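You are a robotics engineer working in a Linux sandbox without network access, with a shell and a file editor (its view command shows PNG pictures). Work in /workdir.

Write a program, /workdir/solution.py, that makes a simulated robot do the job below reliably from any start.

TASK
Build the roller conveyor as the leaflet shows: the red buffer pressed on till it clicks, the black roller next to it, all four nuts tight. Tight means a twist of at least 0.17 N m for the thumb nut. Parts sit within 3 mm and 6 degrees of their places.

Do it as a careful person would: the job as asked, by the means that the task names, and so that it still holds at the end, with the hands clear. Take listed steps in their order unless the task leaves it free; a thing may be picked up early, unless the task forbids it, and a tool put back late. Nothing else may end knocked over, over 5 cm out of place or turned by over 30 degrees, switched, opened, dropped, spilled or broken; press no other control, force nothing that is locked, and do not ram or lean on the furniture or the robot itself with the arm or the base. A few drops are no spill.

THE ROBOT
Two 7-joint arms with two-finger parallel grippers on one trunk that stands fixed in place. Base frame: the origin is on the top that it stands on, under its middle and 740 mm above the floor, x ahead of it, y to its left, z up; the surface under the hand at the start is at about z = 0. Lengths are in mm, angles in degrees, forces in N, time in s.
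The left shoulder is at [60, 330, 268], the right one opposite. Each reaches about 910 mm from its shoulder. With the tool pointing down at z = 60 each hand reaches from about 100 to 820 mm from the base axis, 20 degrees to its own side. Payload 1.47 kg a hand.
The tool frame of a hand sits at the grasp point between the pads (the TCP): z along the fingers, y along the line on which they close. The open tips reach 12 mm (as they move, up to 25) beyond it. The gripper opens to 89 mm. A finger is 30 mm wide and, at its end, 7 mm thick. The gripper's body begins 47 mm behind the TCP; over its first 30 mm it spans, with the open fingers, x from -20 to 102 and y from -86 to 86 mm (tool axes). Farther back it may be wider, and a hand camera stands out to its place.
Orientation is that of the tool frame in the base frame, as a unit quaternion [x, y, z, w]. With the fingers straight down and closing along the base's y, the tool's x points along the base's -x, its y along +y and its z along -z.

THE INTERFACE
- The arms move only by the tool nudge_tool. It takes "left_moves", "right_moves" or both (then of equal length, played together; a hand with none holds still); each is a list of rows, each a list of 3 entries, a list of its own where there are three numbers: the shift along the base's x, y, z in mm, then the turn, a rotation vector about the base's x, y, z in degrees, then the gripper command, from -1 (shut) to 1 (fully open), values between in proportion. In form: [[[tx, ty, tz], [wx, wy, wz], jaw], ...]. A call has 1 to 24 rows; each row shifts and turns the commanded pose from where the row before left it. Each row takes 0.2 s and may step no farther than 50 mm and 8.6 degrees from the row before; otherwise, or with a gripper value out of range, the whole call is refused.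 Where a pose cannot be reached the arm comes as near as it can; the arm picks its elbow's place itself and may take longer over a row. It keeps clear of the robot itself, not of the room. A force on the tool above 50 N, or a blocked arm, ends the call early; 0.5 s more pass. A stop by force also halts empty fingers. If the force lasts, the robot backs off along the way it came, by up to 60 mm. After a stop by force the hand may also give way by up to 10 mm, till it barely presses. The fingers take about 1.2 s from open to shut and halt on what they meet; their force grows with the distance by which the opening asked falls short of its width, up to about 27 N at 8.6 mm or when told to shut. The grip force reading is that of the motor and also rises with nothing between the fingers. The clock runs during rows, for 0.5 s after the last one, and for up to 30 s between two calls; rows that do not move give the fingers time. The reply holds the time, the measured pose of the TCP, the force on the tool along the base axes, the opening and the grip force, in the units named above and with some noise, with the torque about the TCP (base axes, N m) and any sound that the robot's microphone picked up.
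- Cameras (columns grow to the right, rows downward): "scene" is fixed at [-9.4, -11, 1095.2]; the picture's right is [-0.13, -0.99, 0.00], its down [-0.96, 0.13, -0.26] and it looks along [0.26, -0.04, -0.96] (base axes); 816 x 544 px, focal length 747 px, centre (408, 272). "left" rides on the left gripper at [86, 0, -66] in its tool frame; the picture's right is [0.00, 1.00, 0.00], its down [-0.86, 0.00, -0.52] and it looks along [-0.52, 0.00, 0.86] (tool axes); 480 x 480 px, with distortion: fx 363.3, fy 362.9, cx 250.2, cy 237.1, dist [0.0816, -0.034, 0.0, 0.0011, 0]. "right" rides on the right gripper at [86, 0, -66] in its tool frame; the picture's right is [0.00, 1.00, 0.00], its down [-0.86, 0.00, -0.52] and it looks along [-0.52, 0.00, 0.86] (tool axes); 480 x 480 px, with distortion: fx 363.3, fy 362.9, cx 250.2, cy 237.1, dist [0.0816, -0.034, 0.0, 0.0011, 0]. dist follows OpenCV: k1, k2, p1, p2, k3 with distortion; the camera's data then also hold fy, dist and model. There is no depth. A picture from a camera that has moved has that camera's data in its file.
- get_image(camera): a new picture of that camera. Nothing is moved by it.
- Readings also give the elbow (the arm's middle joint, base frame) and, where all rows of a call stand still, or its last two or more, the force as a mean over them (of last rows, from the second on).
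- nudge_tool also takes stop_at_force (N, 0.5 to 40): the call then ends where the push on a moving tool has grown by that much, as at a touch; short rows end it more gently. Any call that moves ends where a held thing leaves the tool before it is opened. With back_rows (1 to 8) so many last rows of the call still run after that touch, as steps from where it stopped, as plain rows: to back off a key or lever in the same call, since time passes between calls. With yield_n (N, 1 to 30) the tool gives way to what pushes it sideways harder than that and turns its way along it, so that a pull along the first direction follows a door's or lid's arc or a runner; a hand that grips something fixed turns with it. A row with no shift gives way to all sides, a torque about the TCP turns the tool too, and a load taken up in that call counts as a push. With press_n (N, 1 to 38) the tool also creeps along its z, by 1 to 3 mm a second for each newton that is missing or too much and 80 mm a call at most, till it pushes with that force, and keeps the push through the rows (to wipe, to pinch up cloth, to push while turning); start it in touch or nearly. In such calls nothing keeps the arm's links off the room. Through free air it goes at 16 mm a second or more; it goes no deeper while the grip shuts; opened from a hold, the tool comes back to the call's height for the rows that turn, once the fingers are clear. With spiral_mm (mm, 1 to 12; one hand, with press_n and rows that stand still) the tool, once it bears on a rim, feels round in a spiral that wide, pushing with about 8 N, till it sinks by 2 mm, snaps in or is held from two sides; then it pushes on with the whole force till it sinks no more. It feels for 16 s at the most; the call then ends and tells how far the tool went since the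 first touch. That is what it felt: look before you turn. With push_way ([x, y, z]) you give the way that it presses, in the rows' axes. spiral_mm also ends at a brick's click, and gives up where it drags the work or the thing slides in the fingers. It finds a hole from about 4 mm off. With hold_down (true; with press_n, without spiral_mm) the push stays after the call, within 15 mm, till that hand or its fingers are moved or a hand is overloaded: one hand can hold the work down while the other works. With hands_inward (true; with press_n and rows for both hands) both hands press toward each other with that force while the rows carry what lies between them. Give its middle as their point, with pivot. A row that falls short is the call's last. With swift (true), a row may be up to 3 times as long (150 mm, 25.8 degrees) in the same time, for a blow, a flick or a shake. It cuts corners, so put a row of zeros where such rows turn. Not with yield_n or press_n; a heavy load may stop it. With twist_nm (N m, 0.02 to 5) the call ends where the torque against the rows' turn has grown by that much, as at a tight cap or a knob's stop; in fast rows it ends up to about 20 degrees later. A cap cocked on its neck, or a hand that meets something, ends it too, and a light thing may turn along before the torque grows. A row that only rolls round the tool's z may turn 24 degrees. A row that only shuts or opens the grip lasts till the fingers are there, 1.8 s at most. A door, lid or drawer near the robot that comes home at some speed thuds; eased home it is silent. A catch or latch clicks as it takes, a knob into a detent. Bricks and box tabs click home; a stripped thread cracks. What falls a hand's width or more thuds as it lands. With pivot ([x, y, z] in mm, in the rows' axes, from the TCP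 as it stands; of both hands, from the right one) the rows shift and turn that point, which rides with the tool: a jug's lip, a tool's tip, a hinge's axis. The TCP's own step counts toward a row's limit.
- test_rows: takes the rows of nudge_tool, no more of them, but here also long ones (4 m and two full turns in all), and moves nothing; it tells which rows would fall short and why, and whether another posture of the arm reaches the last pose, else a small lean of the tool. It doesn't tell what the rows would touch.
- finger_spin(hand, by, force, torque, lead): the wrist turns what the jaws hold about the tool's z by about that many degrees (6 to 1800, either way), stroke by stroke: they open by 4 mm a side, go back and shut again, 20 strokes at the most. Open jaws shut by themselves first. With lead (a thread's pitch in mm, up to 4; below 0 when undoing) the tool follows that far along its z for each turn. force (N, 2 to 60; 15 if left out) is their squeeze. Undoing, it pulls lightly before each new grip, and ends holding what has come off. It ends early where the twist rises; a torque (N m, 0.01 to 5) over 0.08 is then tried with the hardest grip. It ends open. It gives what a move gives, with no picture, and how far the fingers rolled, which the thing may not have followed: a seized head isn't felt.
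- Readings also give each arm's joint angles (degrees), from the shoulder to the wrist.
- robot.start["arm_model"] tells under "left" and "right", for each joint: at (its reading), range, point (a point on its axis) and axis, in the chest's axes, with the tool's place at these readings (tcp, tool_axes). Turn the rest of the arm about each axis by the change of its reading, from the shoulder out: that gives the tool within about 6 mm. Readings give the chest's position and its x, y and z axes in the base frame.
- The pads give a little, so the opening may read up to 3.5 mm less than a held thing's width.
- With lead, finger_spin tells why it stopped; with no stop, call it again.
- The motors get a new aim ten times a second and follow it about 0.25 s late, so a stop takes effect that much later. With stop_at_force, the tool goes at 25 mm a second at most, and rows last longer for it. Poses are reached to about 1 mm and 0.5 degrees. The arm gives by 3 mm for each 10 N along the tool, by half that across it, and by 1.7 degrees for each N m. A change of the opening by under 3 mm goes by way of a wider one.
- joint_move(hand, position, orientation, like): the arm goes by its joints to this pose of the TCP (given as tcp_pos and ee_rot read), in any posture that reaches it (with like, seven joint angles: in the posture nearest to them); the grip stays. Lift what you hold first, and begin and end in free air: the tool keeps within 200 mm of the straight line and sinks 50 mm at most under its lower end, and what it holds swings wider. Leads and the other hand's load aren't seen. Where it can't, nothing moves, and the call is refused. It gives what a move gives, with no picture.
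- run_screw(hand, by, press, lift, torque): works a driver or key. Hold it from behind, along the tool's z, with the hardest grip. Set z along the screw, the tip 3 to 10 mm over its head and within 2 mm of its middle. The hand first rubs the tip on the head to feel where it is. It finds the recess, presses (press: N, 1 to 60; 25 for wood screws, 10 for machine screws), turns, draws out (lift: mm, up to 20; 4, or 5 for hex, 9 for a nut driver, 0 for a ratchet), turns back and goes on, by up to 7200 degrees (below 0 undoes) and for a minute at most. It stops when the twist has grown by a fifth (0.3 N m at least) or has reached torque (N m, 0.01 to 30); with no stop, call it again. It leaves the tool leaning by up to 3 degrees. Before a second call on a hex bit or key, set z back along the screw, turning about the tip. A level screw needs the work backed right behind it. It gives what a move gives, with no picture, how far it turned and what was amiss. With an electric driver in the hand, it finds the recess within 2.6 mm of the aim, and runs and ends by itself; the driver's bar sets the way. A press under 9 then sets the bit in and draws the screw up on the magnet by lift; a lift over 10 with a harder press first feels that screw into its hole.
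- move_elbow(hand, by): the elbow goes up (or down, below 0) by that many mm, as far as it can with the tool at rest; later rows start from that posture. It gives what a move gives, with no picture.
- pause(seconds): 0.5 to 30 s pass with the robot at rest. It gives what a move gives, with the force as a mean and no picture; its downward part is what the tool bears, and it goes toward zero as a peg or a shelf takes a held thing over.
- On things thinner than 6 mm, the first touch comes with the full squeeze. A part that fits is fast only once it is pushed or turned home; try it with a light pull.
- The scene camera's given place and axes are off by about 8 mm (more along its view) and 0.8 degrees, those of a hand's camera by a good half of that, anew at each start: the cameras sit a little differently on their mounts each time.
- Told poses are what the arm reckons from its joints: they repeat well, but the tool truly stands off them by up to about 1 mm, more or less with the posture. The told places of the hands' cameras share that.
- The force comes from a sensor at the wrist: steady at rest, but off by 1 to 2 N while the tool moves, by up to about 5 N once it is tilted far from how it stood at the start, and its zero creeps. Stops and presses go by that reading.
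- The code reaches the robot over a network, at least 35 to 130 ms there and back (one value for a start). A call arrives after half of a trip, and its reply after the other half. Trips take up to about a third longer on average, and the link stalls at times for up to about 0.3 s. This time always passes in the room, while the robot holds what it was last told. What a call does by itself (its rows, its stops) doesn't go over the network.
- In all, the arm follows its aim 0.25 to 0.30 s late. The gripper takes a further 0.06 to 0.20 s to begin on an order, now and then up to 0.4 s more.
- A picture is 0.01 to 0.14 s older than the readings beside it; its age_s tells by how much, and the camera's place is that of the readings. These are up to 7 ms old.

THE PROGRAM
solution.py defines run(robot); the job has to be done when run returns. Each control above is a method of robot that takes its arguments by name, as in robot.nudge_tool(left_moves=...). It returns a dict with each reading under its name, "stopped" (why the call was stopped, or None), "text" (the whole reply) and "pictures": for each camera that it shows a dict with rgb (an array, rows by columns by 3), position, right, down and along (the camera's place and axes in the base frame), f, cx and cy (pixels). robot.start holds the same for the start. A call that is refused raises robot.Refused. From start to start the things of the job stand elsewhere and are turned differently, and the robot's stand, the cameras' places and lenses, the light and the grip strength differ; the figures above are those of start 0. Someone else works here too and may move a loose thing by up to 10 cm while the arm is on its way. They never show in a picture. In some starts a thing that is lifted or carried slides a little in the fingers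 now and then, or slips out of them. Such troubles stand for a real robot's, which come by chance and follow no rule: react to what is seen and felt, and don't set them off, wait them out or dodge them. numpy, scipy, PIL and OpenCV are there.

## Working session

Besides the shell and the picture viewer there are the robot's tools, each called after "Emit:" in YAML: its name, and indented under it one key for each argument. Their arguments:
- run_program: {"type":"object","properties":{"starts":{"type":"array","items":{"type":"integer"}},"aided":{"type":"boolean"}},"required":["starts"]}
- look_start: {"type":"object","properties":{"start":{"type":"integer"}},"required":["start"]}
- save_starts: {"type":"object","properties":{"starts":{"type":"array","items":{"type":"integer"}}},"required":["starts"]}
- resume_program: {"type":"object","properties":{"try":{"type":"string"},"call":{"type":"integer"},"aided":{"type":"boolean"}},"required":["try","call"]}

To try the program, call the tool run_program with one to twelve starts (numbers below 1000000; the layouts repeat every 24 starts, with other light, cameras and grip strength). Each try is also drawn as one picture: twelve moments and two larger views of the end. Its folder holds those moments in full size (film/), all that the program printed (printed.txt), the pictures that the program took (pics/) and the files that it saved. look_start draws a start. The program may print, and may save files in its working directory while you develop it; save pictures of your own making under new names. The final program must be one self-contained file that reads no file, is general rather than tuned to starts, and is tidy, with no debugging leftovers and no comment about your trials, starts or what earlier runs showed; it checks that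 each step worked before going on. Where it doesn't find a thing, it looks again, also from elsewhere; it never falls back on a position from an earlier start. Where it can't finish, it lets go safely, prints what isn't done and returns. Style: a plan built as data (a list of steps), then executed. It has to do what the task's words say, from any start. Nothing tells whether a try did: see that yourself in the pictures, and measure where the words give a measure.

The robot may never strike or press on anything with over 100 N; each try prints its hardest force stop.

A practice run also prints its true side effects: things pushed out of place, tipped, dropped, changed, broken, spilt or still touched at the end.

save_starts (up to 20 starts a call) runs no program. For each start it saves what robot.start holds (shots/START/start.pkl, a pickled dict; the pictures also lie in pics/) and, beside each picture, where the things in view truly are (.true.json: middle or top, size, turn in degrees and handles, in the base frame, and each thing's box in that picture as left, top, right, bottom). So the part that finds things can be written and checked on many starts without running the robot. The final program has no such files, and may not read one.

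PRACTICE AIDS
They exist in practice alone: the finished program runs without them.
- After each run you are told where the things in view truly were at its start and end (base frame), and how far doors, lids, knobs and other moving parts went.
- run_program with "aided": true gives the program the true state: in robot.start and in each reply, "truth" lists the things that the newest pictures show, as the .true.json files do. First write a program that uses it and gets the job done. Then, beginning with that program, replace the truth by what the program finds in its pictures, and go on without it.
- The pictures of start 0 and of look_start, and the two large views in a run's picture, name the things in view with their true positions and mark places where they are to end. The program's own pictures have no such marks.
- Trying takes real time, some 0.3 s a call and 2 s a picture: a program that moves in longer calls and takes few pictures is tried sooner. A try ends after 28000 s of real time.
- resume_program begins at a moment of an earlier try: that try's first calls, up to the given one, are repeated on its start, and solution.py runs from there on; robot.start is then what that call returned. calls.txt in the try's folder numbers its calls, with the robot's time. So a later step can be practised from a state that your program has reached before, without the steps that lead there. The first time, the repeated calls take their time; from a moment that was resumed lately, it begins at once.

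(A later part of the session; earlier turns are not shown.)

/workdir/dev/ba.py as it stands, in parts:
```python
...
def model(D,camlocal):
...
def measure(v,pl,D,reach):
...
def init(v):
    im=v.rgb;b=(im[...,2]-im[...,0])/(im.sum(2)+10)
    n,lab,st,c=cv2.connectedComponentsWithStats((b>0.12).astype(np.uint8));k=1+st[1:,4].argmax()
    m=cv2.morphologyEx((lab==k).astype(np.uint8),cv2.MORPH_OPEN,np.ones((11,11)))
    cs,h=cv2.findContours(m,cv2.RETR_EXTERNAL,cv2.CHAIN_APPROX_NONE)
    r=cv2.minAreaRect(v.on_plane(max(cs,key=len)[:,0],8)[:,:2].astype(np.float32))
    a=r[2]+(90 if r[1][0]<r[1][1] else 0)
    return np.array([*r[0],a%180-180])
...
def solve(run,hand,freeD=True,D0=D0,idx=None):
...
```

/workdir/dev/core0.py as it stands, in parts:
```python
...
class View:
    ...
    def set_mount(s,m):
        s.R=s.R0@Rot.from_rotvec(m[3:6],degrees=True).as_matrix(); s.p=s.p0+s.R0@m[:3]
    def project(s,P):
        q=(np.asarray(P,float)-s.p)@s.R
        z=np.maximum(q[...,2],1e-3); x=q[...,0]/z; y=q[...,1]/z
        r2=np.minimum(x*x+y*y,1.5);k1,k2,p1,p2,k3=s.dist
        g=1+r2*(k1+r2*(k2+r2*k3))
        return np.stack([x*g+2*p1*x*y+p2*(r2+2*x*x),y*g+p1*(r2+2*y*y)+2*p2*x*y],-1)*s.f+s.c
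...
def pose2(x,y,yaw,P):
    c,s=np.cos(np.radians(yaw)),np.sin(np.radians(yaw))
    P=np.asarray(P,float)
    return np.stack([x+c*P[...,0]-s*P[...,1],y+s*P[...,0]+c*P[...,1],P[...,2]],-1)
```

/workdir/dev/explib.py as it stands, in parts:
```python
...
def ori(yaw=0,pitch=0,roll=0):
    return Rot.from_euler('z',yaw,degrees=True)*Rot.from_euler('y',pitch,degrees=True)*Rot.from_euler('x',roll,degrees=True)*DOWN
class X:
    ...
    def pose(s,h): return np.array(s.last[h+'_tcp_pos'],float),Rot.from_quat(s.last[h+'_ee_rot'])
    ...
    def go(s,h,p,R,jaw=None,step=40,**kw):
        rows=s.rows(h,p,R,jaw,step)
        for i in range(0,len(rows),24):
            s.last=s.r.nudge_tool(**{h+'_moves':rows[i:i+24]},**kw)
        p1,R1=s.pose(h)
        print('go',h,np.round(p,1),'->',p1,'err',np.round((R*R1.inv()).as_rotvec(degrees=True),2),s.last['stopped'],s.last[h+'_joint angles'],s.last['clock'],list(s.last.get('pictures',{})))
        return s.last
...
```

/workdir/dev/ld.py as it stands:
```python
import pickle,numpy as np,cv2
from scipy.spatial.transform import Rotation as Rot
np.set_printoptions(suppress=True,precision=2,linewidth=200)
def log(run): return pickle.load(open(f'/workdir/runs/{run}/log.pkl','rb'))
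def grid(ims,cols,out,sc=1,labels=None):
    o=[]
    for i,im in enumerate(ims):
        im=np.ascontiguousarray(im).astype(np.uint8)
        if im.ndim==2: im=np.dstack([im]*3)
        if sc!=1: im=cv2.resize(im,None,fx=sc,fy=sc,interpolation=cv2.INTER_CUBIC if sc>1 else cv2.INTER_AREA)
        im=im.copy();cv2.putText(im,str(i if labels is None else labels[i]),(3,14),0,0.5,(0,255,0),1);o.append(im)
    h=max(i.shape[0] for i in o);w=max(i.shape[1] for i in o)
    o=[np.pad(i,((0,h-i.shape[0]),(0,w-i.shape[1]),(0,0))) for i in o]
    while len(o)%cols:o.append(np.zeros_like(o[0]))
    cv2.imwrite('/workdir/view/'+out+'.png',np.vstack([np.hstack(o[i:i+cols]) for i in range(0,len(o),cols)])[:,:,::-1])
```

View /workdir/view/a.png

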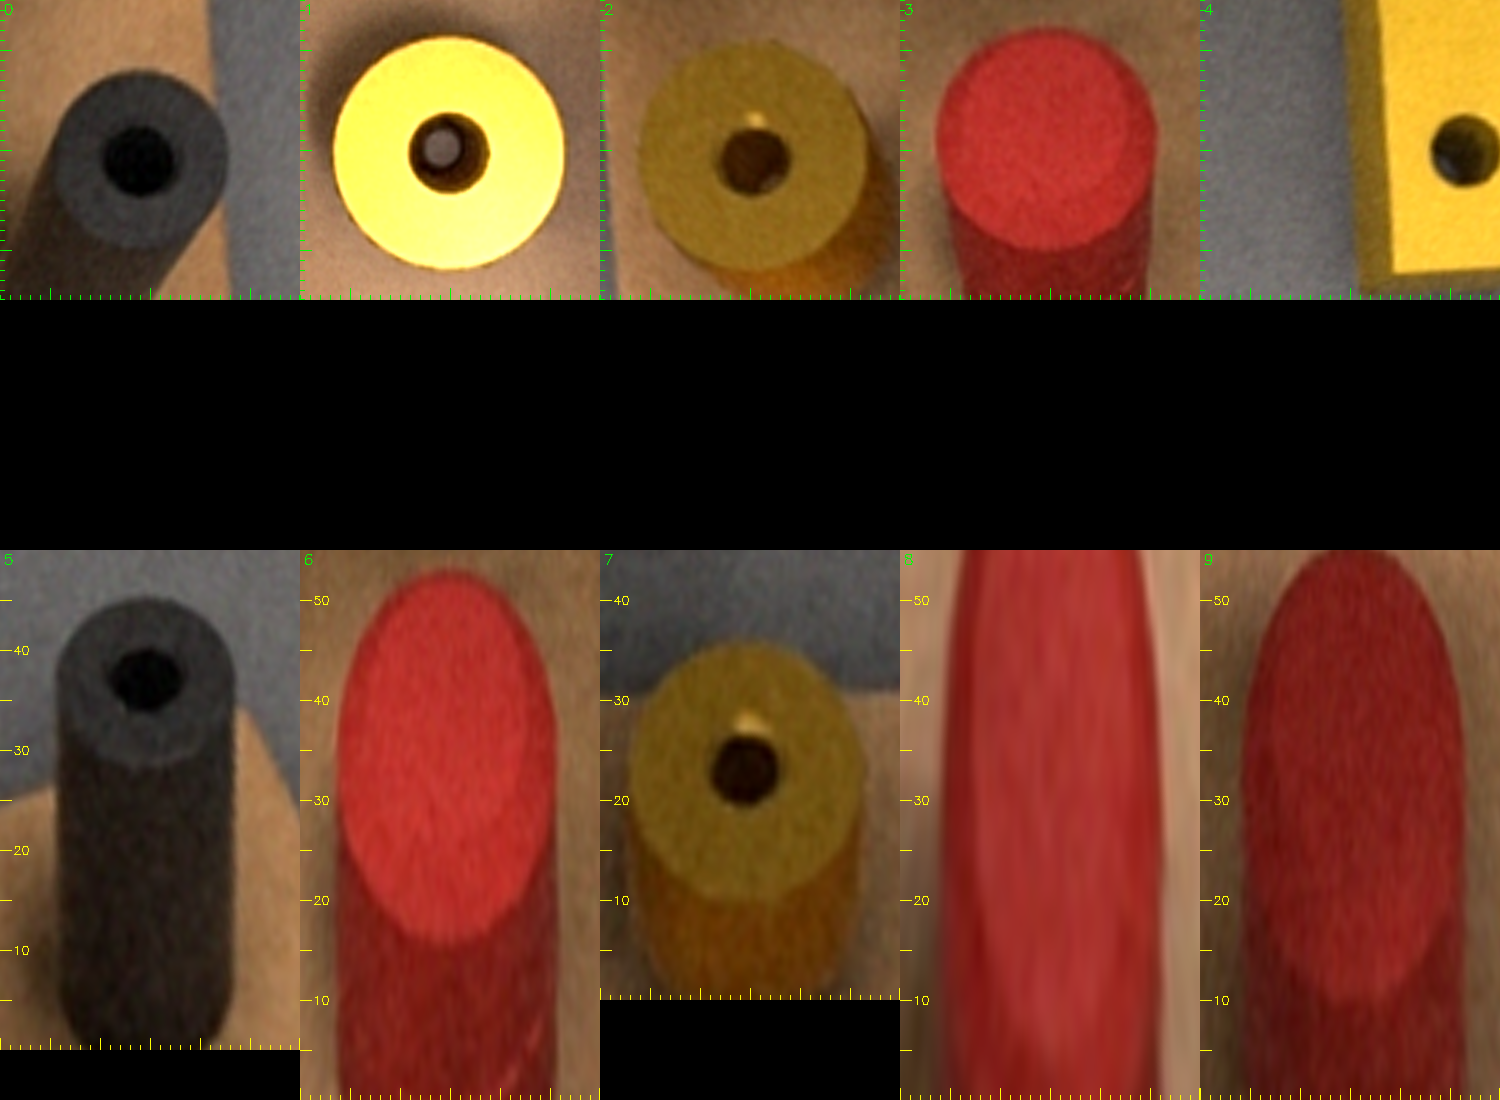

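View /workdir/view/b.png

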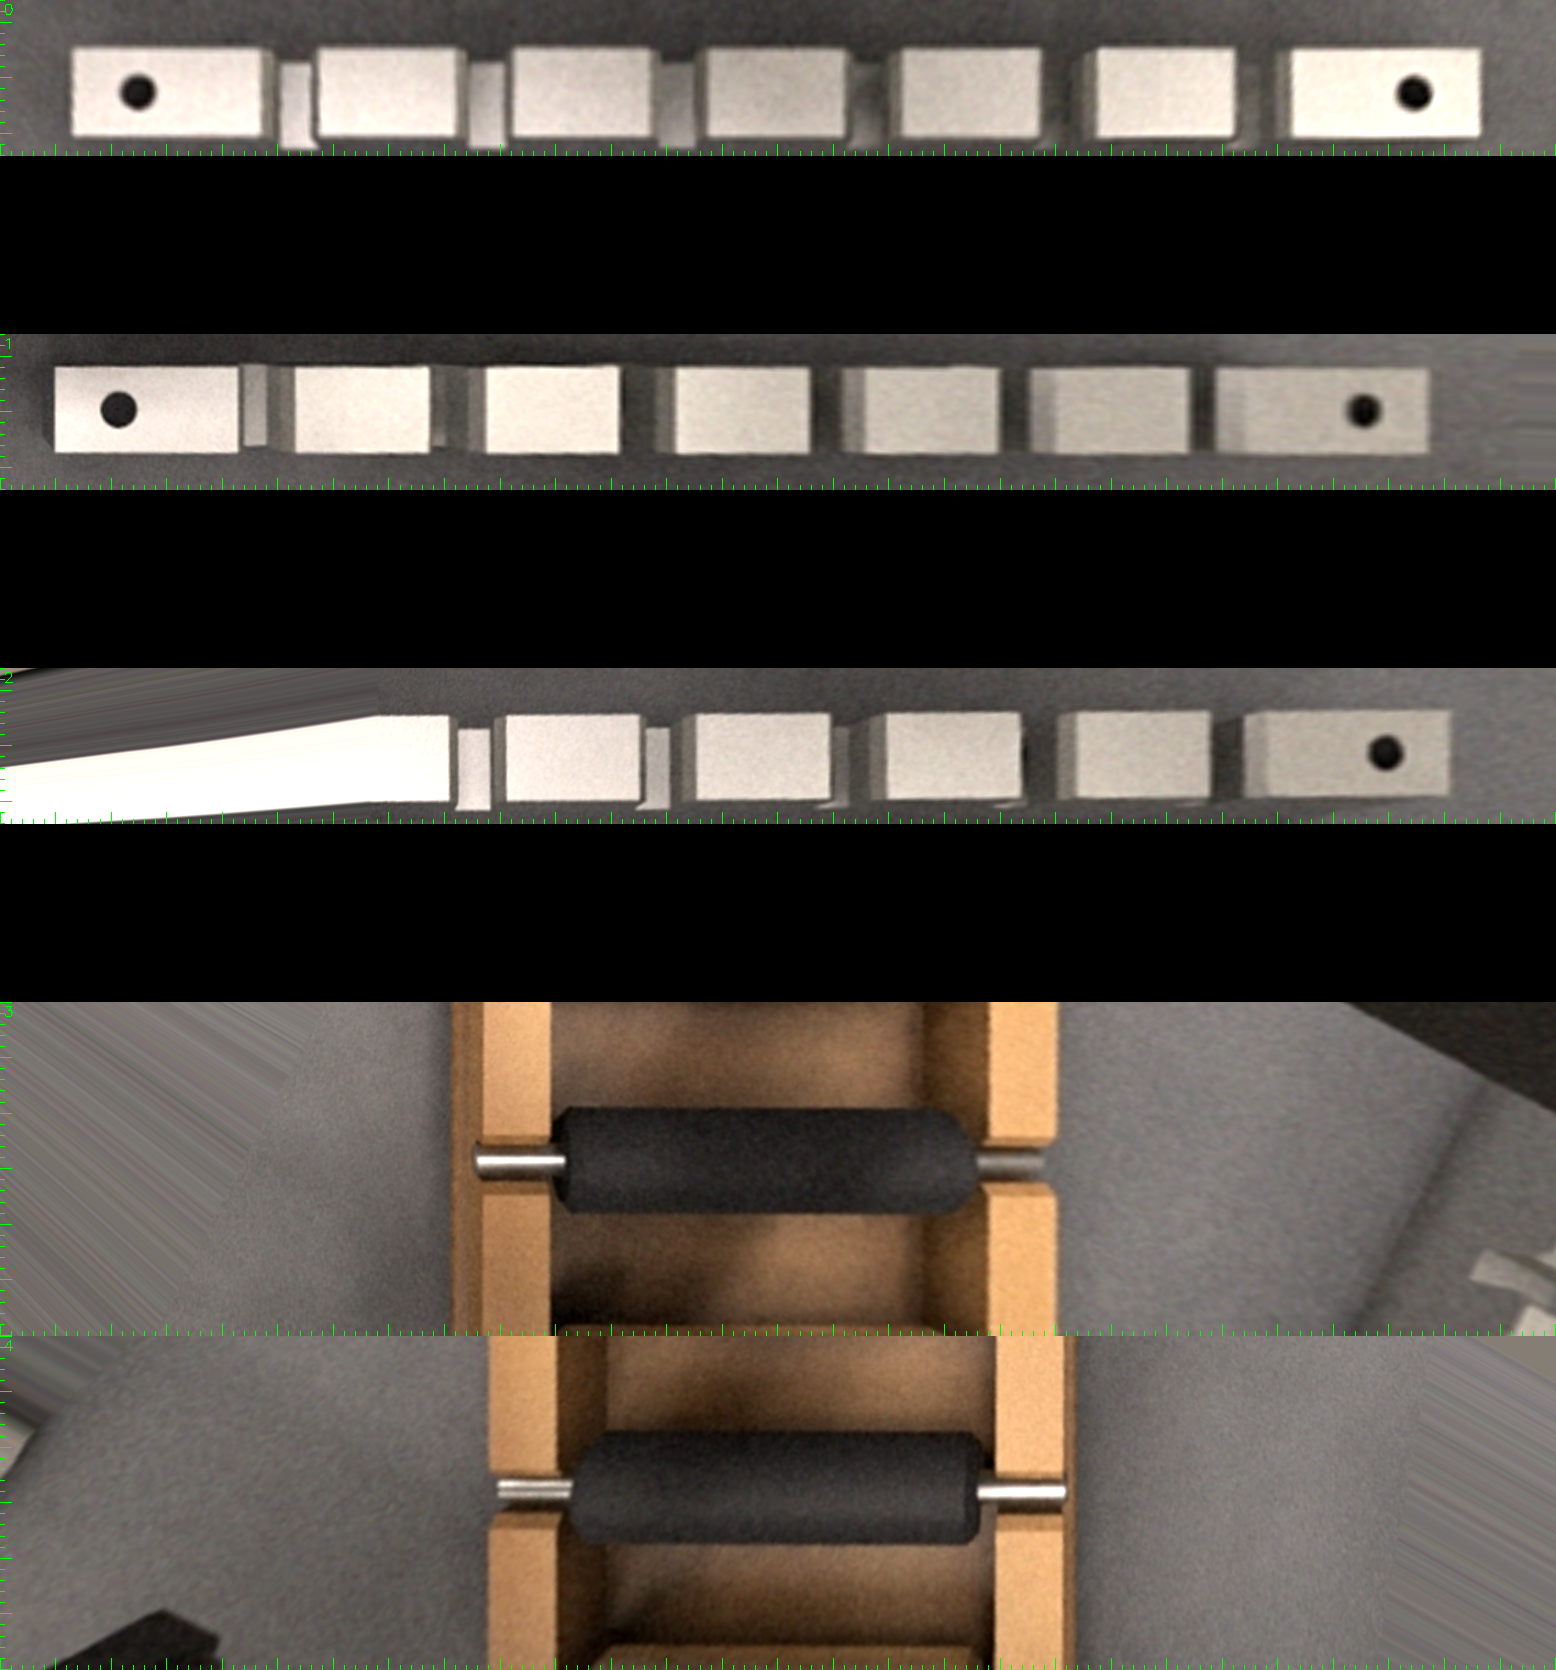

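```bash
cd /workdir; sed -i "s/        print('go'.*$//" dev/explib.py; cat dev/explib.py > solution.py; cat >> solution.py <<'E'
def run(robot):
    x=X(robot); f=open('out.txt','w')
    def P(*a): print(*a,file=f,flush=True)
    def shot(h,tag):
        r=robot.get_image(camera=h)
        x.log.append(dict(tag=tag,hand=h,pic=r['pictures'][h],read={k:v for k,v in x.last.items() if k not in('pictures','text')}))
        return r['pictures'][h]
    def show(t,h='left'):
        r=x.last;P(t,r['clock'],r[h+'_tcp_pos'],r[h+'_ee_rot'],r[h+'_contact_force'],r[h+'_opening'],r[h+'_finger_force'],r['stopped'])
    def nd(rows,**kw): x.last=robot.nudge_tool(left_moves=rows,**kw)
    x.go('right',[330,-330,300],ori(0))
    h='left'
    x.go(h,[320,45,130],ori(0)); show('arr')
    for i in range(4):
        p=shot(h,'rest');P('  cam',p['position']-[-86,0,66]); x.last=robot.pause(seconds=0.5); show('pause')
    for i in range(3):
        nd([[[0,0,0],[0,0,0],1]]);show('zero')
    for i in range(6):
        nd([[[0.3,0,0],[0,0,0],1]]);show('+x.3');p=shot(h,'small');P('  cam',p['position']-[-86,0,66])
    for i in range(6):
        nd([[[-0.3,0.3,0],[0,0,0.1],1]]);show('-x.3+y.3');p=shot(h,'small');P('  cam',p['position']-[-86,0,66],p['right'])
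    for j in (0.5,0,-0.3,-0.45,-0.6,-1):
        nd([[[0,0,0],[0,0,0],j]]);show('jaw %s'%j);shot(h,'jaw')
    for j in (-1,-0.6,-0.3,0,1):
        x.go(h,[190,45,40],ori(0),jaw=j); nd([[[0,0,0],[0,0,0],j]])
        nd([[[0,0,-2],[0,0,0],j]]*20,stop_at_force=3);show('touch %s'%j)
        P(x.last['text'].split('\n')[0],[k for k in x.last if not k.startswith(('left','right'))])
        x.last=robot.pause(seconds=0.5); show('pause')
        nd([[[0,0,0],[0,0,0],j]]);show('zero')
        nd([[[0,0,10],[0,0,0],j]]);show('up10')
    P(x.last['text'])
    pickle.dump(x.log,open('log.pkl','wb'))
E
```

```text
(no output)
```

Emit:
run_program:
  starts: [0]

```text
start 0: the program ran to its end; ended at 71 s after 79 calls; force stops 0; side effects: none; picture: runs/005_start0/film.png
truly, at the start (base frame, mm): leg sleeve middle [262.0, 231.0, 24.0], turned -86.0 degrees; leg sleeve middle [306.0, 339.0, 24.0], turned -86.0 degrees; leg sleeve middle [310.0, 287.0, 24.0], turned -86.0 degrees; leg sleeve middle [314.0, 235.0, 24.0], turned -86.0 degrees; side rail middle [412.0, -156.0, 11.0], turned -90.0 degrees; guide bar middle [423.0, 161.0, 7.0], turned -90.0 degrees; side rail middle [470.0, -76.0, 11.0], turned -87.0 degrees; guide bar middle [476.0, 222.0, 7.0], turned -87.0 degrees; steel roller middle [228.0, -185.0, 18.0], turned -62.0 degrees; steel roller middle [248.0, -222.0, 18.0], turned -62.0 degrees; steel roller middle [287.0, -296.0, 18.0], turned -62.0 degrees; steel roller middle [307.0, -333.0, 18.0], turned -62.0 degrees; steel roller middle [326.0, -370.0, 18.0], turned -62.0 degrees; brake roller middle [268.0, -259.0, 18.0], turned -62.0 degrees; thumb nut middle [202.0, 331.0, 17.0], turned -86.0 degrees; thumb nut middle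 [206.0, 279.0, 17.0], turned -86.0 degrees
truly, at the end (base frame, mm): leg sleeve middle [310.0, 287.0, 24.0], turned -86.0 degrees; side rail middle [412.0, -156.0, 11.0], turned -90.0 degrees; guide bar middle [423.0, 161.0, 7.0], turned -90.0 degrees; side rail middle [470.0, -76.0, 11.0], turned -87.0 degrees; guide bar middle [476.0, 222.0, 7.0], turned -87.0 degrees; steel roller middle [228.0, -185.0, 18.0], turned -62.0 degrees; steel roller middle [248.0, -222.0, 18.0], turned -62.0 degrees; steel roller middle [287.0, -296.0, 18.0], turned -62.0 degrees; steel roller middle [307.0, -333.0, 18.0], turned -62.0 degrees; steel roller middle [326.0, -370.0, 18.0], turned -62.0 degrees; brake roller middle [268.0, -259.0, 18.0], turned -62.0 degrees; peg board middle [258.0, 283.0, 9.0], turned -86.0 degrees; roller cradle middle [277.0, -277.0, 12.0], turned -62.0 degrees; leaflet middle [603.0, 61.0, 133.0], turned -90.0 degrees
```

```bash
cd /workdir; cat runs/005_start0/out.txt | head -80
```

```text
arr 3.5 [320.3, 45.5, 130.2] [-0.001, 1.0, 0.003, -0.001] [-0.2, -0.3, -0.5] 88.8 0.1 None
  cam [319.6  44.9 130. ]
pause 4.7 [320.2, 45.7, 130.2] [-0.001, 1.0, 0.001, 0.0] [-0.3, 0.0, -0.2] 88.8 0.0 None
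  cam [319.7  45.  130.2]
pause 5.9 [320.2, 45.7, 130.2] [-0.001, 1.0, 0.001, 0.0] [-0.2, 0.1, 0.0] 88.8 0.0 None
  cam [319.7  45.  130.2]
pause 7.1 [320.2, 45.7, 130.2] [-0.001, 1.0, 0.001, 0.0] [-0.3, 0.1, -0.1] 88.8 0.1 None
  cam [319.7  45.  130.2]
pause 8.3 [320.2, 45.7, 130.2] [-0.001, 1.0, 0.001, 0.0] [-0.2, 0.2, 0.0] 88.8 0.1 None
zero 9.2 [320.2, 45.7, 130.2] [-0.001, 1.0, 0.001, 0.0] [-0.1, -0.1, 0.1] 88.8 0.1 None
zero 10.0 [320.2, 45.7, 130.2] [-0.001, 1.0, 0.001, 0.0] [-0.1, 0.0, 0.1] 88.8 0.1 None
zero 10.9 [320.2, 45.7, 130.2] [-0.001, 1.0, 0.001, 0.0] [0.0, 0.2, 0.2] 88.8 0.1 None
+x.3 11.7 [320.2, 45.7, 130.2] [-0.001, 1.0, 0.001, 0.0] [-0.2, 0.2, 0.1] 88.8 0.1 None
  cam [319.7  45.  130.2]
+x.3 12.7 [321.1, 45.7, 130.1] [-0.001, 1.0, 0.001, 0.0] [0.2, 0.1, 0.1] 88.8 0.0 None
  cam [320.7  45.1 130.4]
+x.3 13.7 [321.0, 45.6, 130.1] [-0.001, 1.0, 0.001, 0.0] [0.0, -0.1, 0.1] 88.8 0.0 None
  cam [320.6  45.1 130.4]
+x.3 14.6 [321.0, 45.6, 130.1] [-0.001, 1.0, 0.001, 0.0] [-0.3, 0.0, 0.2] 88.8 0.1 None
  cam [320.6  45.1 130.4]
+x.3 15.6 [321.0, 45.6, 130.1] [-0.001, 1.0, 0.001, 0.0] [-0.1, -0.2, 0.1] 88.8 0.0 None
  cam [320.6  45.1 130.4]
+x.3 16.5 [322.3, 45.4, 130.2] [-0.001, 1.0, 0.001, 0.0] [-0.1, 0.1, -0.1] 88.8 0.1 None
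  cam [321.9  44.9 130.2]
-x.3+y.3 17.5 [322.3, 45.4, 130.3] [-0.001, 1.0, 0.001, 0.0] [0.1, -0.1, 0.0] 88.8 0.0 None
  cam [321.8  44.9 130.2] [-5.0e-04  1.0e+00  2.2e-03]
-x.3+y.3 18.4 [321.1, 45.5, 130.2] [-0.001, 1.0, 0.001, 0.0] [0.2, 0.1, -0.1] 88.8 0.0 None
  cam [320.8  44.9 130.1] [2.0e-04 1.0e+00 2.1e-03]
-x.3+y.3 19.4 [321.2, 45.6, 130.1] [-0.001, 1.0, 0.001, 0.0] [-0.1, -0.2, -0.1] 88.8 0.0 None
  cam [320.9  44.9 130.1] [0.     1.     0.0022]
-x.3+y.3 20.4 [321.4, 46.4, 130.1] [-0.001, 1.0, 0.001, 0.0] [0.2, -0.2, 0.0] 88.8 0.1 None
  cam [321.1  45.9 130.1] [-2.0e-04  1.0e+00  2.2e-03]
-x.3+y.3 21.3 [320.2, 46.8, 130.1] [-0.005, 1.0, 0.001, 0.0] [-0.1, -0.3, -0.1] 88.8 0.1 None
  cam [319.9  45.3 130.1] [-0.0091  1.      0.002 ]
-x.3+y.3 22.3 [320.2, 46.7, 130.1] [-0.005, 1.0, 0.001, 0.0] [-0.1, -0.3, -0.1] 88.8 0.0 None
  cam [319.9  45.3 130.1] [-0.0091  1.      0.002 ]
jaw 0.5 23.8 [320.2, 46.8, 130.1] [-0.005, 1.0, 0.001, 0.0] [-0.1, -0.1, 0.0] 66.7 0.0 None
jaw 0 25.2 [320.2, 46.7, 130.1] [-0.005, 1.0, 0.001, 0.0] [0.1, -0.1, 0.0] 44.9 0.0 None
jaw -0.3 26.5 [320.2, 46.8, 130.1] [-0.005, 1.0, 0.001, 0.0] [0.0, -0.2, -0.1] 30.7 0.0 None
jaw -0.45 27.7 [320.2, 46.8, 130.1] [-0.005, 1.0, 0.001, 0.0] [-0.1, -0.1, -0.2] 24.0 0.0 None
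jaw -0.6 28.8 [320.2, 46.8, 130.1] [-0.005, 1.0, 0.001, 0.0] [-0.1, -0.3, 0.0] 17.5 0.1 None
jaw -1 30.2 [320.2, 46.7, 130.1] [-0.005, 1.0, 0.001, 0.0] [0.0, -0.1, -0.2] 0.0 22.8 None
touch -1 36.8 [190.4, 45.3, 23.9] [-0.001, 1.0, -0.002, -0.001] [0.0, 0.4, 0.7] 0.0 21.9 stopped in row 10 (left hand): the force on the tool changed by as much as was asked; the commanded pose now lies on the row's line, as far along as the tool got
clock: 36.8 ['stopped', 'text', 'clock', 'chest position', 'chest axes', 'stopped in row 10 (left hand)', 'pictures']
pause 37.9 [190.5, 45.1, 23.9] [-0.001, 1.0, -0.002, -0.001] [-0.1, 0.2, 0.5] 0.0 21.2 None
zero 38.8 [190.5, 45.1, 23.9] [-0.001, 1.0, -0.002, -0.001] [0.0, 0.0, 0.4] 0.0 21.6 None
up10 39.6 [190.4, 46.1, 33.7] [-0.001, 1.0, -0.003, -0.001] [-0.2, -0.2, -0.2] 0.0 21.7 None
touch -0.6 44.4 [190.4, 43.6, 24.8] [-0.002, 1.0, 0.002, 0.0] [0.0, 0.1, 0.8] 18.0 0.0 stopped in row 10 (left hand): the force on the tool changed by as much as was asked; the commanded pose now lies on the row's line, as far along as the tool got
clock: 44.4 ['stopped', 'text', 'clock', 'chest position', 'chest axes', 'stopped in row 10 (left hand)', 'pictures']
pause 45.5 [190.4, 43.7, 24.8] [-0.002, 1.0, 0.002, 0.0] [-0.2, -0.1, 0.7] 18.0 0.0 None
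zero 46.3 [190.4, 43.7, 24.8] [-0.002, 1.0, 0.002, 0.0] [0.1, 0.1, 0.7] 18.0 0.1 None
up10 47.2 [189.9, 44.5, 34.2] [-0.002, 1.0, 0.002, 0.0] [-0.1, 0.2, -0.3] 18.0 0.1 None
touch -0.3 52.0 [190.1, 44.5, 24.5] [0.003, 1.0, 0.002, 0.0] [-0.1, 0.2, 0.8] 30.7 0.1 stopped in row 10 (left hand): the force on the tool changed by as much as was asked; the commanded pose now lies on the row's line, as far along as the tool got
clock: 52.0 ['stopped', 'text', 'clock', 'chest position', 'chest axes', 'stopped in row 10 (left hand)', 'pictures']
pause 53.1 [190.1, 44.5, 24.5] [0.003, 1.0, 0.002, 0.0] [0.2, 0.2, 0.3] 30.7 0.1 None
zero 54.0 [190.1, 44.5, 24.5] [0.003, 1.0, 0.002, 0.0] [0.3, 0.2, 0.2] 30.7 0.1 None
up10 54.8 [190.0, 45.0, 34.0] [0.003, 1.0, 0.001, 0.0] [-0.3, -0.2, 0.3] 30.7 0.1 None
touch 0 59.7 [189.9, 44.9, 23.3] [-0.002, 1.0, 0.001, 0.0] [0.1, -0.2, 0.5] 43.9 0.1 stopped in row 10 (left hand): the force on the tool changed by as much as was asked; the commanded pose now lies on the row's line, as far along as the tool got
clock: 59.7 ['stopped', 'text', 'clock', 'chest position', 'chest axes', 'stopped in row 10 (left hand)', 'pictures']
pause 60.8 [189.9, 45.0, 23.3] [-0.002, 1.0, 0.001, 0.001] [0.3, -0.3, 0.3] 43.9 0.0 None
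zero 61.7 [189.9, 45.0, 23.3] [-0.002, 1.0, 0.001, 0.001] [0.1, 0.1, 0.3] 43.9 0.0 None
up10 62.5 [189.9, 44.9, 33.2] [-0.002, 1.0, 0.0, 0.001] [-0.2, -0.1, -0.2] 43.9 0.1 None
touch 1 68.7 [190.0, 44.7, 12.0] [0.003, 1.0, 0.001, 0.001] [-0.2, 0.3, 0.4] 88.8 0.0 stopped in row 16 (left hand): the force on the tool changed by as much as was asked; the commanded pose now lies on the row's line, as far along as the tool got
clock: 68.7 ['stopped', 'text', 'clock', 'chest position', 'chest axes', 'stopped in row 16 (left hand)', 'pictures']
pause 69.7 [190.0, 44.8, 12.0] [0.003, 1.0, 0.001, 0.001] [-0.1, -0.1, 0.4] 88.8 0.0 None
zero 70.6 [190.0, 44.8, 12.0] [0.003, 1.0, 0.001, 0.001] [0.0, -0.2, 0.3] 88.8 0.1 None
up10 71.4 [189.7, 45.7, 21.4] [0.003, 1.0, 0.001, 0.001] [0.0, 0.2, -0.1] 88.8 0.0 None
clock: 71.4
left_tcp_pos: [189.7, 45.7, 21.4]
left_ee_rot: [0.003, 1.0, 0.001, 0.001]
left_contact_force: [0.0, 0.2, -0.1]
left_moment: [-0.03, 0.01, 0.0]
left_opening: 88.8
left_finger_force: 0.0
left_joint angles: [69.4, -1.5, -3.9, 161.1, -0.6, 20.4, -114.4]
left_elbow: [79.1, 289.0, 562.1]
right_tcp_pos: [330.2, -330.0, 299.4]
right_ee_rot: [0.001, 1.0, 0.0, 0.0]
right_contact_force: [-0.1, 0.0, 0.2]
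right_moment: [-0.01, -0.03, 0.0]
```

```bash
cd /workdir; cat dev/explib.py > solution.py; cat >> solution.py <<'E'
def run(robot):
    x=X(robot); f=open('out.txt','w')
    def P(*a): print(*a,file=f,flush=True)
    h='left'
    R=ori(90); T=np.array([348,45,125.])
    cmd=[np.array(robot.start['left_tcp_pos'],float),Rot.from_quat(robot.start['left_ee_rot'])]
    def to(p,Rr,n=None,hold=0,**kw):
        d=np.array(p)-cmd[0];w=(Rr*cmd[1].inv()).as_rotvec(degrees=True)
        n=n or max(1,math.ceil(np.linalg.norm(d)/40),math.ceil(np.linalg.norm(w)/8))
        x.last=robot.nudge_tool(left_moves=[[(d/n).tolist(),(w/n).tolist(),-0.5]]*n+[[[0,0,0],[0,0,0],-0.5]]*hold,**kw);cmd[:]=[np.array(p,float),Rr]
    def err():
        p,Rr=x.pose(h);return p-T,(Rr*R.inv()).as_rotvec(degrees=True)
    def show(t):
        e=err();P(t,np.round(e[0],1),np.round(e[1],2),x.last['left_joint angles'])
    x.go('right',[330,-330,300],ori(0))
    to(T,R);show('first')
    for i in range(6):
        to(T+[0,0,6],R);to(T,R);show('fast6')
    for i in range(6):
        to(T+[0,0,6],R);to(T,R,n=6,stop_at_force=3);show('slow6')
    for i in range(4):
        to(T+[0,0,20],R);to(T,R,n=2,hold=5);show('20hold')
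    to(T+[0,0,10],R)
    for i in range(10):
        to(T+[0,0,9-i],R);show('step %d'%(9-i))
    for k in range(4):
        to(T+[20*(k-1.5),20,30],ori(70));to(T,R);show('new')
        for i in range(6):
            e=err();to(cmd[0]-e[0],Rot.from_rotvec(-e[1],degrees=True)*cmd[1]);show('  corr')
E
```

```text
(no output)
```

Emit:
run_program:
  starts: [0]

```text
start 0: the program ran to its end; ended at 83 s after 77 calls; force stops 0; side effects: none; picture: runs/006_start0/film.png
truly, at the start (base frame, mm): leg sleeve middle [262.0, 231.0, 24.0], turned -86.0 degrees; leg sleeve middle [306.0, 339.0, 24.0], turned -86.0 degrees; leg sleeve middle [310.0, 287.0, 24.0], turned -86.0 degrees; leg sleeve middle [314.0, 235.0, 24.0], turned -86.0 degrees; side rail middle [412.0, -156.0, 11.0], turned -90.0 degrees; guide bar middle [423.0, 161.0, 7.0], turned -90.0 degrees; side rail middle [470.0, -76.0, 11.0], turned -87.0 degrees; guide bar middle [476.0, 222.0, 7.0], turned -87.0 degrees; steel roller middle [228.0, -185.0, 18.0], turned -62.0 degrees; steel roller middle [248.0, -222.0, 18.0], turned -62.0 degrees; steel roller middle [287.0, -296.0, 18.0], turned -62.0 degrees; steel roller middle [307.0, -333.0, 18.0], turned -62.0 degrees; steel roller middle [326.0, -370.0, 18.0], turned -62.0 degrees; brake roller middle [268.0, -259.0, 18.0], turned -62.0 degrees; thumb nut middle [202.0, 331.0, 17.0], turned -86.0 degrees; thumb nut middle [206.0, 279.0, 17.0], turned -86.0 degrees
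truly, at the end (base frame, mm): leg sleeve middle [262.0, 231.0, 24.0], turned -86.0 degrees; leg sleeve middle [306.0, 339.0, 24.0], turned -86.0 degrees; leg sleeve middle [310.0, 287.0, 24.0], turned -86.0 degrees; leg sleeve middle [314.0, 235.0, 24.0], turned -86.0 degrees; side rail middle [412.0, -156.0, 11.0], turned -90.0 degrees; guide bar middle [423.0, 161.0, 7.0], turned -90.0 degrees; side rail middle [470.0, -76.0, 11.0], turned -87.0 degrees; guide bar middle [476.0, 222.0, 7.0], turned -87.0 degrees; steel roller middle [228.0, -185.0, 18.0], turned -62.0 degrees; steel roller middle [248.0, -222.0, 18.0], turned -62.0 degrees; steel roller middle [287.0, -296.0, 18.0], turned -62.0 degrees; steel roller middle [307.0, -333.0, 18.0], turned -62.0 degrees; steel roller middle [326.0, -370.0, 18.0], turned -62.0 degrees; brake roller middle [268.0, -259.0, 18.0], turned -62.0 degrees; thumb nut middle [202.0, 331.0, 17.0], turned -86.0 degrees; thumb nut middle [206.0, 279.0, 17.0], turned -86.0 degrees
```

```bash
cd /workdir; cat runs/006_start0/out.txt
```

```text
first [0.4 0.1 0.6] [-0.   -0.    0.32] [50.9, -3.5, -6.2, 139.2, -0.6, 44.2, -44.6]
fast6 [-0.1  0.3 -0.2] [-0.   -0.16  0.08] [50.8, -3.5, -6.1, 139.4, -0.6, 44.0, -44.8]
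fast6 [0.  0.5 0.3] [-0.   -0.16  0.08] [50.7, -3.5, -6.0, 139.4, -0.6, 44.1, -44.8]
fast6 [-0.3  0.7  0.1] [-0.   -0.16  0.08] [50.6, -3.5, -5.9, 139.5, -0.6, 44.0, -44.8]
fast6 [-0.5  0.5 -0.1] [-0.   -0.16  0.08] [50.5, -3.5, -5.8, 139.4, -0.5, 44.0, -44.8]
fast6 [0.3 0.3 0. ] [-0.   -0.16  0.08] [50.4, -3.4, -5.7, 139.4, -0.5, 44.0, -44.9]
fast6 [ 0.1  0.4 -0.1] [-0.   -0.    0.16] [50.3, -3.5, -5.6, 139.4, -0.5, 44.0, -44.9]
slow6 [0.1 0.8 0.2] [-0.08 -0.08  0.16] [50.2, -3.6, -5.5, 139.4, -0.5, 44.0, -44.8]
slow6 [0.1 0.5 0.1] [-0.08 -0.08  0.16] [50.1, -3.5, -5.4, 139.4, -0.5, 44.0, -44.9]
slow6 [-0.1  0.5  0.5] [-0.08 -0.08  0.16] [50.0, -3.6, -5.3, 139.4, -0.5, 44.1, -44.9]
slow6 [0.2 0.4 0.6] [-0.08 -0.08  0.16] [49.9, -3.5, -5.2, 139.3, -0.5, 44.1, -44.8]
slow6 [-0.2  0.5 -0.1] [-0.08 -0.08  0.16] [49.8, -3.6, -5.1, 139.5, -0.5, 44.0, -44.8]
slow6 [-0.1  0.4  0.5] [-0.08 -0.08  0.16] [49.7, -3.6, -5.1, 139.4, -0.5, 44.1, -44.8]
20hold [-0.2  0.5  0.3] [-0.08 -0.08  0.16] [49.5, -3.6, -4.8, 139.5, -0.5, 44.0, -44.9]
20hold [-0.3  0.7  0.1] [-0.08 -0.08  0.16] [49.2, -3.6, -4.5, 139.5, -0.4, 44.0, -44.9]
20hold [-0.1  0.6  0.2] [-0.08 -0.08  0.16] [48.9, -3.6, -4.2, 139.5, -0.4, 44.0, -44.9]
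20hold [0.1 0.2 0.3] [-0.08 -0.08  0.16] [48.6, -3.6, -3.9, 139.4, -0.4, 44.0, -44.9]
step 9 [-0.1  0.2  9.8] [-0.08 -0.08  0.16] [48.5, -4.7, -3.8, 138.8, -0.5, 45.7, -44.8]
step 8 [-0.2  0.2  8.6] [-0.08 -0.08  0.16] [48.5, -4.6, -3.8, 138.9, -0.4, 45.5, -44.8]
step 7 [-0.2  0.1  7.5] [-0.08 -0.08  0.16] [48.5, -4.4, -3.8, 139.0, -0.4, 45.3, -44.9]
step 6 [-0.3  0.3  6.5] [-0.08 -0.08  0.16] [48.5, -4.3, -3.8, 139.0, -0.4, 45.1, -44.9]
step 5 [-0.3  0.5  5.2] [-0.08 -0.08  0.16] [48.5, -4.2, -3.8, 139.1, -0.4, 44.9, -44.9]
step 4 [-0.1  0.2  4.3] [-0.08 -0.08  0.16] [48.5, -4.1, -3.8, 139.2, -0.4, 44.8, -44.9]
step 3 [-0.3  0.5  3.1] [-0.08 -0.08  0.16] [48.5, -4.0, -3.8, 139.3, -0.4, 44.6, -44.9]
step 2 [-0.4  0.4  2.1] [-0.08 -0.08  0.16] [48.4, -3.8, -3.7, 139.4, -0.4, 44.4, -44.9]
step 1 [0.6 0.5 1. ] [-0.08 -0.08  0.16] [48.4, -3.6, -3.8, 139.3, -0.4, 44.2, -45.0]
step 0 [-0.3  0.4  0. ] [-0.08 -0.08  0.16] [48.4, -3.6, -3.7, 139.5, -0.4, 44.0, -44.9]
new [0.8 0.  0. ] [0.16 0.16 0.  ] [51.9, -3.2, -7.3, 138.9, -0.5, 44.5, -45.0]
  corr [-0.8  0.6  0.1] [-0.4  -0.24 -0.08] [52.0, -3.9, -7.3, 140.0, -0.6, 43.4, -45.0]
  corr [ 0.4  0.  -0.1] [ 0.08  0.08 -0.08] [51.9, -3.3, -7.3, 139.1, -0.6, 44.4, -45.0]
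  corr [ 0.3 -0.2 -0.2] [ 0.08  0.08 -0.08] [51.9, -3.3, -7.3, 139.1, -0.6, 44.4, -45.0]
  corr [-0.7  0.1  0. ] [0.08 0.08 0.4 ] [52.0, -3.4, -7.2, 139.2, -0.6, 44.4, -44.4]
  corr [0.2 0.  0.9] [-0.   -0.32 -0.08] [52.0, -3.7, -7.1, 139.4, -1.1, 44.0, -44.5]
  corr [0.  0.1 0. ] [ 0.08  0.08 -0.16] [51.9, -3.3, -7.2, 139.1, -0.6, 44.3, -45.0]
new [ 0.4  0.2 -0.1] [0.08 0.08 0.16] [50.9, -3.3, -6.2, 139.0, -0.6, 44.4, -44.8]
  corr [-0.5 -0.5  0. ] [0.08 0.08 0.  ] [50.9, -3.3, -6.1, 139.2, -0.6, 44.3, -44.7]
  corr [ 0.5  0.6 -0.1] [0.08 0.08 0.  ] [50.8, -3.3, -6.2, 139.1, -0.5, 44.3, -45.0]
  corr [-0.9 -0.5  0.9] [-0.49 -0.32  0.  ] [50.9, -3.9, -6.1, 139.8, -0.5, 43.5, -44.8]
  corr [ 0.9  0.6 -0.2] [0.08 0.08 0.  ] [50.8, -3.3, -6.2, 139.1, -0.5, 44.3, -44.9]
  corr [-0.5 -0.5 -0.2] [0.08 0.08 0.  ] [50.9, -3.3, -6.1, 139.2, -0.5, 44.3, -44.7]
  corr [ 0.7  0.4 -0.3] [0.08 0.08 0.  ] [50.8, -3.3, -6.2, 139.1, -0.5, 44.3, -45.0]
new [-0.1  0.1 -0.2] [ 0.16 -0.    0.16] [49.9, -3.3, -5.1, 139.1, -0.6, 44.3, -44.8]
  corr [ 0.1 -0.1  0.1] [ 0.16 -0.    0.  ] [49.9, -3.3, -5.1, 139.1, -0.6, 44.3, -44.9]
  corr [0.1 0.1 0.1] [-0.41  0.08  0.  ] [49.8, -3.5, -5.3, 139.4, 0.0, 43.9, -45.4]
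  corr [ 0.1 -0.2  0.1] [ 0.16 -0.    0.  ] [49.9, -3.3, -5.1, 139.1, -0.6, 44.3, -44.9]
  corr [ 0.1 -0.1  0.1] [ 0.16 -0.    0.  ] [49.8, -3.3, -5.1, 139.1, -0.6, 44.3, -44.9]
  corr [0.2 0.1 0. ] [-0.32  0.    0.  ] [49.8, -3.5, -5.2, 139.4, -0.1, 43.8, -45.4]
  corr [-0.6 -0.1  0.1] [ 0.16 -0.    0.  ] [49.9, -3.5, -5.0, 139.3, -0.6, 44.2, -44.8]
new [-0.4 -0.2 -0.1] [ 0.16 -0.    0.  ] [49.0, -3.4, -4.2, 139.2, -0.5, 44.3, -44.8]
  corr [ 0.9 -0.2  0.4] [ 0.16 -0.   -0.16] [48.9, -3.3, -4.3, 139.0, -0.5, 44.3, -45.1]
  corr [-0.1  0.2  0.1] [-0.24  0.08  0.4 ] [48.9, -3.6, -4.3, 139.5, 0.0, 43.9, -45.0]
  corr [-0.2  0.1  0. ] [-0.32  0.16 -0.16] [48.9, -3.6, -4.3, 139.5, 0.0, 43.9, -45.5]
  corr [-0.3 -0.1  0. ] [ 0.16 -0.   -0.16] [49.0, -3.4, -4.1, 139.2, -0.5, 44.3, -45.0]
  corr [-0.2  0.  -0.1] [ 0.16 -0.   -0.16] [48.9, -3.4, -4.2, 139.2, -0.5, 44.3, -45.0]
  corr [ 0.5 -0.2  0. ] [ 0.08 -0.57  0.4 ] [48.9, -3.5, -4.1, 139.4, -1.0, 43.8, -44.1]
```

```bash
cd /workdir/dev; cat > core1.py <<'E'
from core0 import *
def gn(res,x,prior_x,prior_w,scale,iters=4):
    x=np.array(x,float)
    for _ in range(iters):
        r=res(x);J=np.stack([(res(x+1e-3*e)-r)/1e-3 for e in np.eye(len(x))],1)
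        w=1/(1+(r/scale)**2)/scale**2
        A=J.T@(J*w[:,None])+np.diag(prior_w**2)
        x=x-np.linalg.solve(A,J.T@(w*r)+prior_w**2*(x-prior_x))
    return x
E
cat > ba2.py <<'E'
from ba import *
from core1 import gn
D1=np.array([8,139.8,61.8,-40,16,40,4.8,13.8,0.1])
def solve2(L,mode,freeD=False):
    V=[]
    for l in L:
        v=View(l['pic'])
        if mode=='tcp':
            h=l['hand'];Rt=Rot.from_quat(l['read'][h+'_ee_rot'])
            Rc=Rot.from_euler('ZXY',[90,-31.15,0],degrees=True)
            v.p0=np.array(l['read'][h+'_tcp_pos'])+(Rot.from_matrix(v.R0)*Rc.inv()).apply([86.4,0,-66]);v.set_mount(np.zeros(6))
        V.append(v)
    x=np.r_[np.zeros(6),init(V[0]),D1,0,0,0];x0=x.copy()
    for it,reach in enumerate((20,12,8,4,3,2,2)):
        for v in V:v.set_mount(x[:6])
        M=[measure(v,x[6:9],x[9:18],reach) for v in V]
        def res(x,split=False):
            r=[]
            for v,(cl,ok,uv,n,cls) in zip(V,M):
                v.set_mount(x[:6]);P=model(x[9:18],cl)[0][ok]
                r.append(((v.project(pose2(*x[6:9],P))-uv)*n).sum(1)+x[18+cls])
            return r if split else np.concatenate(r)
        pw=np.r_[[.1]*3,[1]*3,[.01]*3,1e3,[1 if freeD and it>3 else 1e3]*8,[1 if it>3 else 1e3]*3]
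        x=gn(res,x,x0,pw,reach/6,3)
    res(x);out=[]
    for v in V:
        p=v.p.copy();d=np.zeros(3)
        for reach in(3,2):
            v.p=p+d;cl,ok,uv,n,cls=measure(v,x[6:9],x[9:18],reach);P=pose2(*x[6:9],model(x[9:18],cl)[0][ok])
            def r1(d):
                v.p=p+d;return ((v.project(P)-uv)*n).sum(1)+x[18+cls]
            d=gn(r1,d,0,np.ones(3),0.3)
        out.append(np.r_[d,np.median(abs(r1(d)))*1.48])
    return x,np.array(out)
if __name__=='__main__':
  for run in('004_start0','004_start3','004_start5'):
    for hand in('left','right'):
        L=[l for l in log(run) if l['hand']==hand and l['tag']=='plate']
        for mode in('cam','tcp'):
            x,o=solve2(L,mode,True)
            print(run,hand,mode,'mount',x[:6],'plate',x[6:9],'rms',np.sqrt((o**2).mean(0)),'max',abs(o).max(0))
        print('    D',x[9:18],x[18:])
  print(o)
  L=log('005_start0');grid([l['pic']['rgb'] for l in L if l['tag']=='jaw'],3,'a',0.8)
E
time python3 ba2.py
```

```text
004_start0 left cam mount [-1.83 -2.02  1.03  0.27  0.05  0.19] plate [301.98  45.54 -89.94] rms [0.16 0.15 0.17 0.16] max [0.48 0.42 0.36 0.24]
004_start0 left tcp mount [-1.97 -1.47  0.69  0.38  0.08  0.15] plate [301.91  45.93 -89.89] rms [0.1  0.13 0.16 0.15] max [0.28 0.22 0.25 0.21]
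    D [  8.   139.59  61.61 -39.81  16.03  40.15   4.62  13.55   1.6 ] [ 0.23  0.15 -1.36]
004_start0 right cam mount [-0.07 -4.19 -6.7   0.41 -0.14 -0.07] plate [301.74  44.47 -90.02] rms [0.12 0.13 0.12 0.14] max [0.25 0.31 0.2  0.2 ]
004_start0 right tcp mount [-0.39 -4.07 -6.94  0.42 -0.13 -0.03] plate [302.17  44.74 -90.05] rms [0.11 0.1  0.19 0.15] max [0.2  0.23 0.48 0.2 ]
    D [  8.   139.53  61.65 -39.96  15.86  39.79   4.57  13.47   1.53] [ 0.36  0.2  -1.28]
004_start3 left cam mount [-1.22  1.63  3.42  0.13 -0.01 -0.3 ] plate [302.01  45.46 -90.01] rms [0.16 0.22 0.25 0.14] max [0.4  0.64 0.73 0.29]
004_start3 left tcp mount [-1.07  1.81  3.32  0.17 -0.01 -0.33] plate [301.8   45.45 -90.  ] rms [0.14 0.18 0.18 0.15] max [0.37 0.57 0.37 0.22]
    D [  8.   139.74  61.76 -39.95  15.93  40.28   4.69  13.68   1.33] [ 0.14 -0.13 -1.42]
004_start3 right cam mount [ 1.21 -5.9   2.63  0.09  0.56 -0.37] plate [301.57  44.97 -89.94] rms [0.12 0.15 0.17 0.15] max [0.3  0.38 0.36 0.19]
004_start3 right tcp mount [ 1.17 -5.83  2.39  0.09  0.57 -0.35] plate [301.66  45.32 -89.95] rms [0.1  0.13 0.18 0.15] max [0.17 0.28 0.42 0.19]
    D [  8.   139.7   61.67 -40.01  15.83  40.15   4.69  13.68   1.54] [ 0.17  0.21 -1.21]
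004_start5 left cam mount [-2.79 -2.29 -6.34 -0.36 -0.43  0.26] plate [301.62  44.86 -90.02] rms [0.24 0.12 0.25 0.14] max [0.71 0.23 0.61 0.21]
004_start5 left tcp mount [-2.62 -2.22 -6.28 -0.36 -0.45  0.25] plate [301.53  45.1  -90.  ] rms [0.15 0.13 0.26 0.15] max [0.35 0.26 0.77 0.25]
    D [  8.   139.22  61.33 -39.97  15.83  40.18   4.68  13.7    1.44] [0.23 0.48 0.33]
004_start5 right cam mount [ 3.93  3.3   0.95  0.   -0.31 -0.86] plate [301.75  44.42 -89.99] rms [0.14 0.1  0.19 0.14] max [0.37 0.21 0.43 0.2 ]
004_start5 right tcp mount [ 4.2   3.67  1.27  0.12 -0.33 -0.89] plate [301.79  44.99 -89.97] rms [0.11 0.13 0.19 0.14] max [0.27 0.32 0.44 0.19]
    D [  8.   139.66  61.71 -40.01  15.83  40.19   4.69  13.69   1.38] [ 0.22 -0.02 -1.11]
[[ 0.05 -0.03 -0.06  0.11]
 [ 0.05 -0.32 -0.03  0.12]
 [-0.09 -0.14 -0.16  0.14]
 [-0.03  0.11 -0.17  0.13]
 [ 0.04  0.11 -0.12  0.12]
 [-0.03  0.02  0.22  0.13]
 [ 0.11  0.17  0.14  0.13]
 [ 0.04 -0.1  -0.08  0.14]
 [ 0.02  0.04  0.24  0.15]
 [ 0.03  0.08  0.02  0.13]
 [-0.08  0.16  0.2   0.13]
 [-0.26 -0.04  0.44  0.19]
 [-0.27  0.02  0.14  0.17]
 [ 0.03 -0.04  0.16  0.13]]
real	0m39.610s
user	0m48.811s
sys	0m0.404s
```

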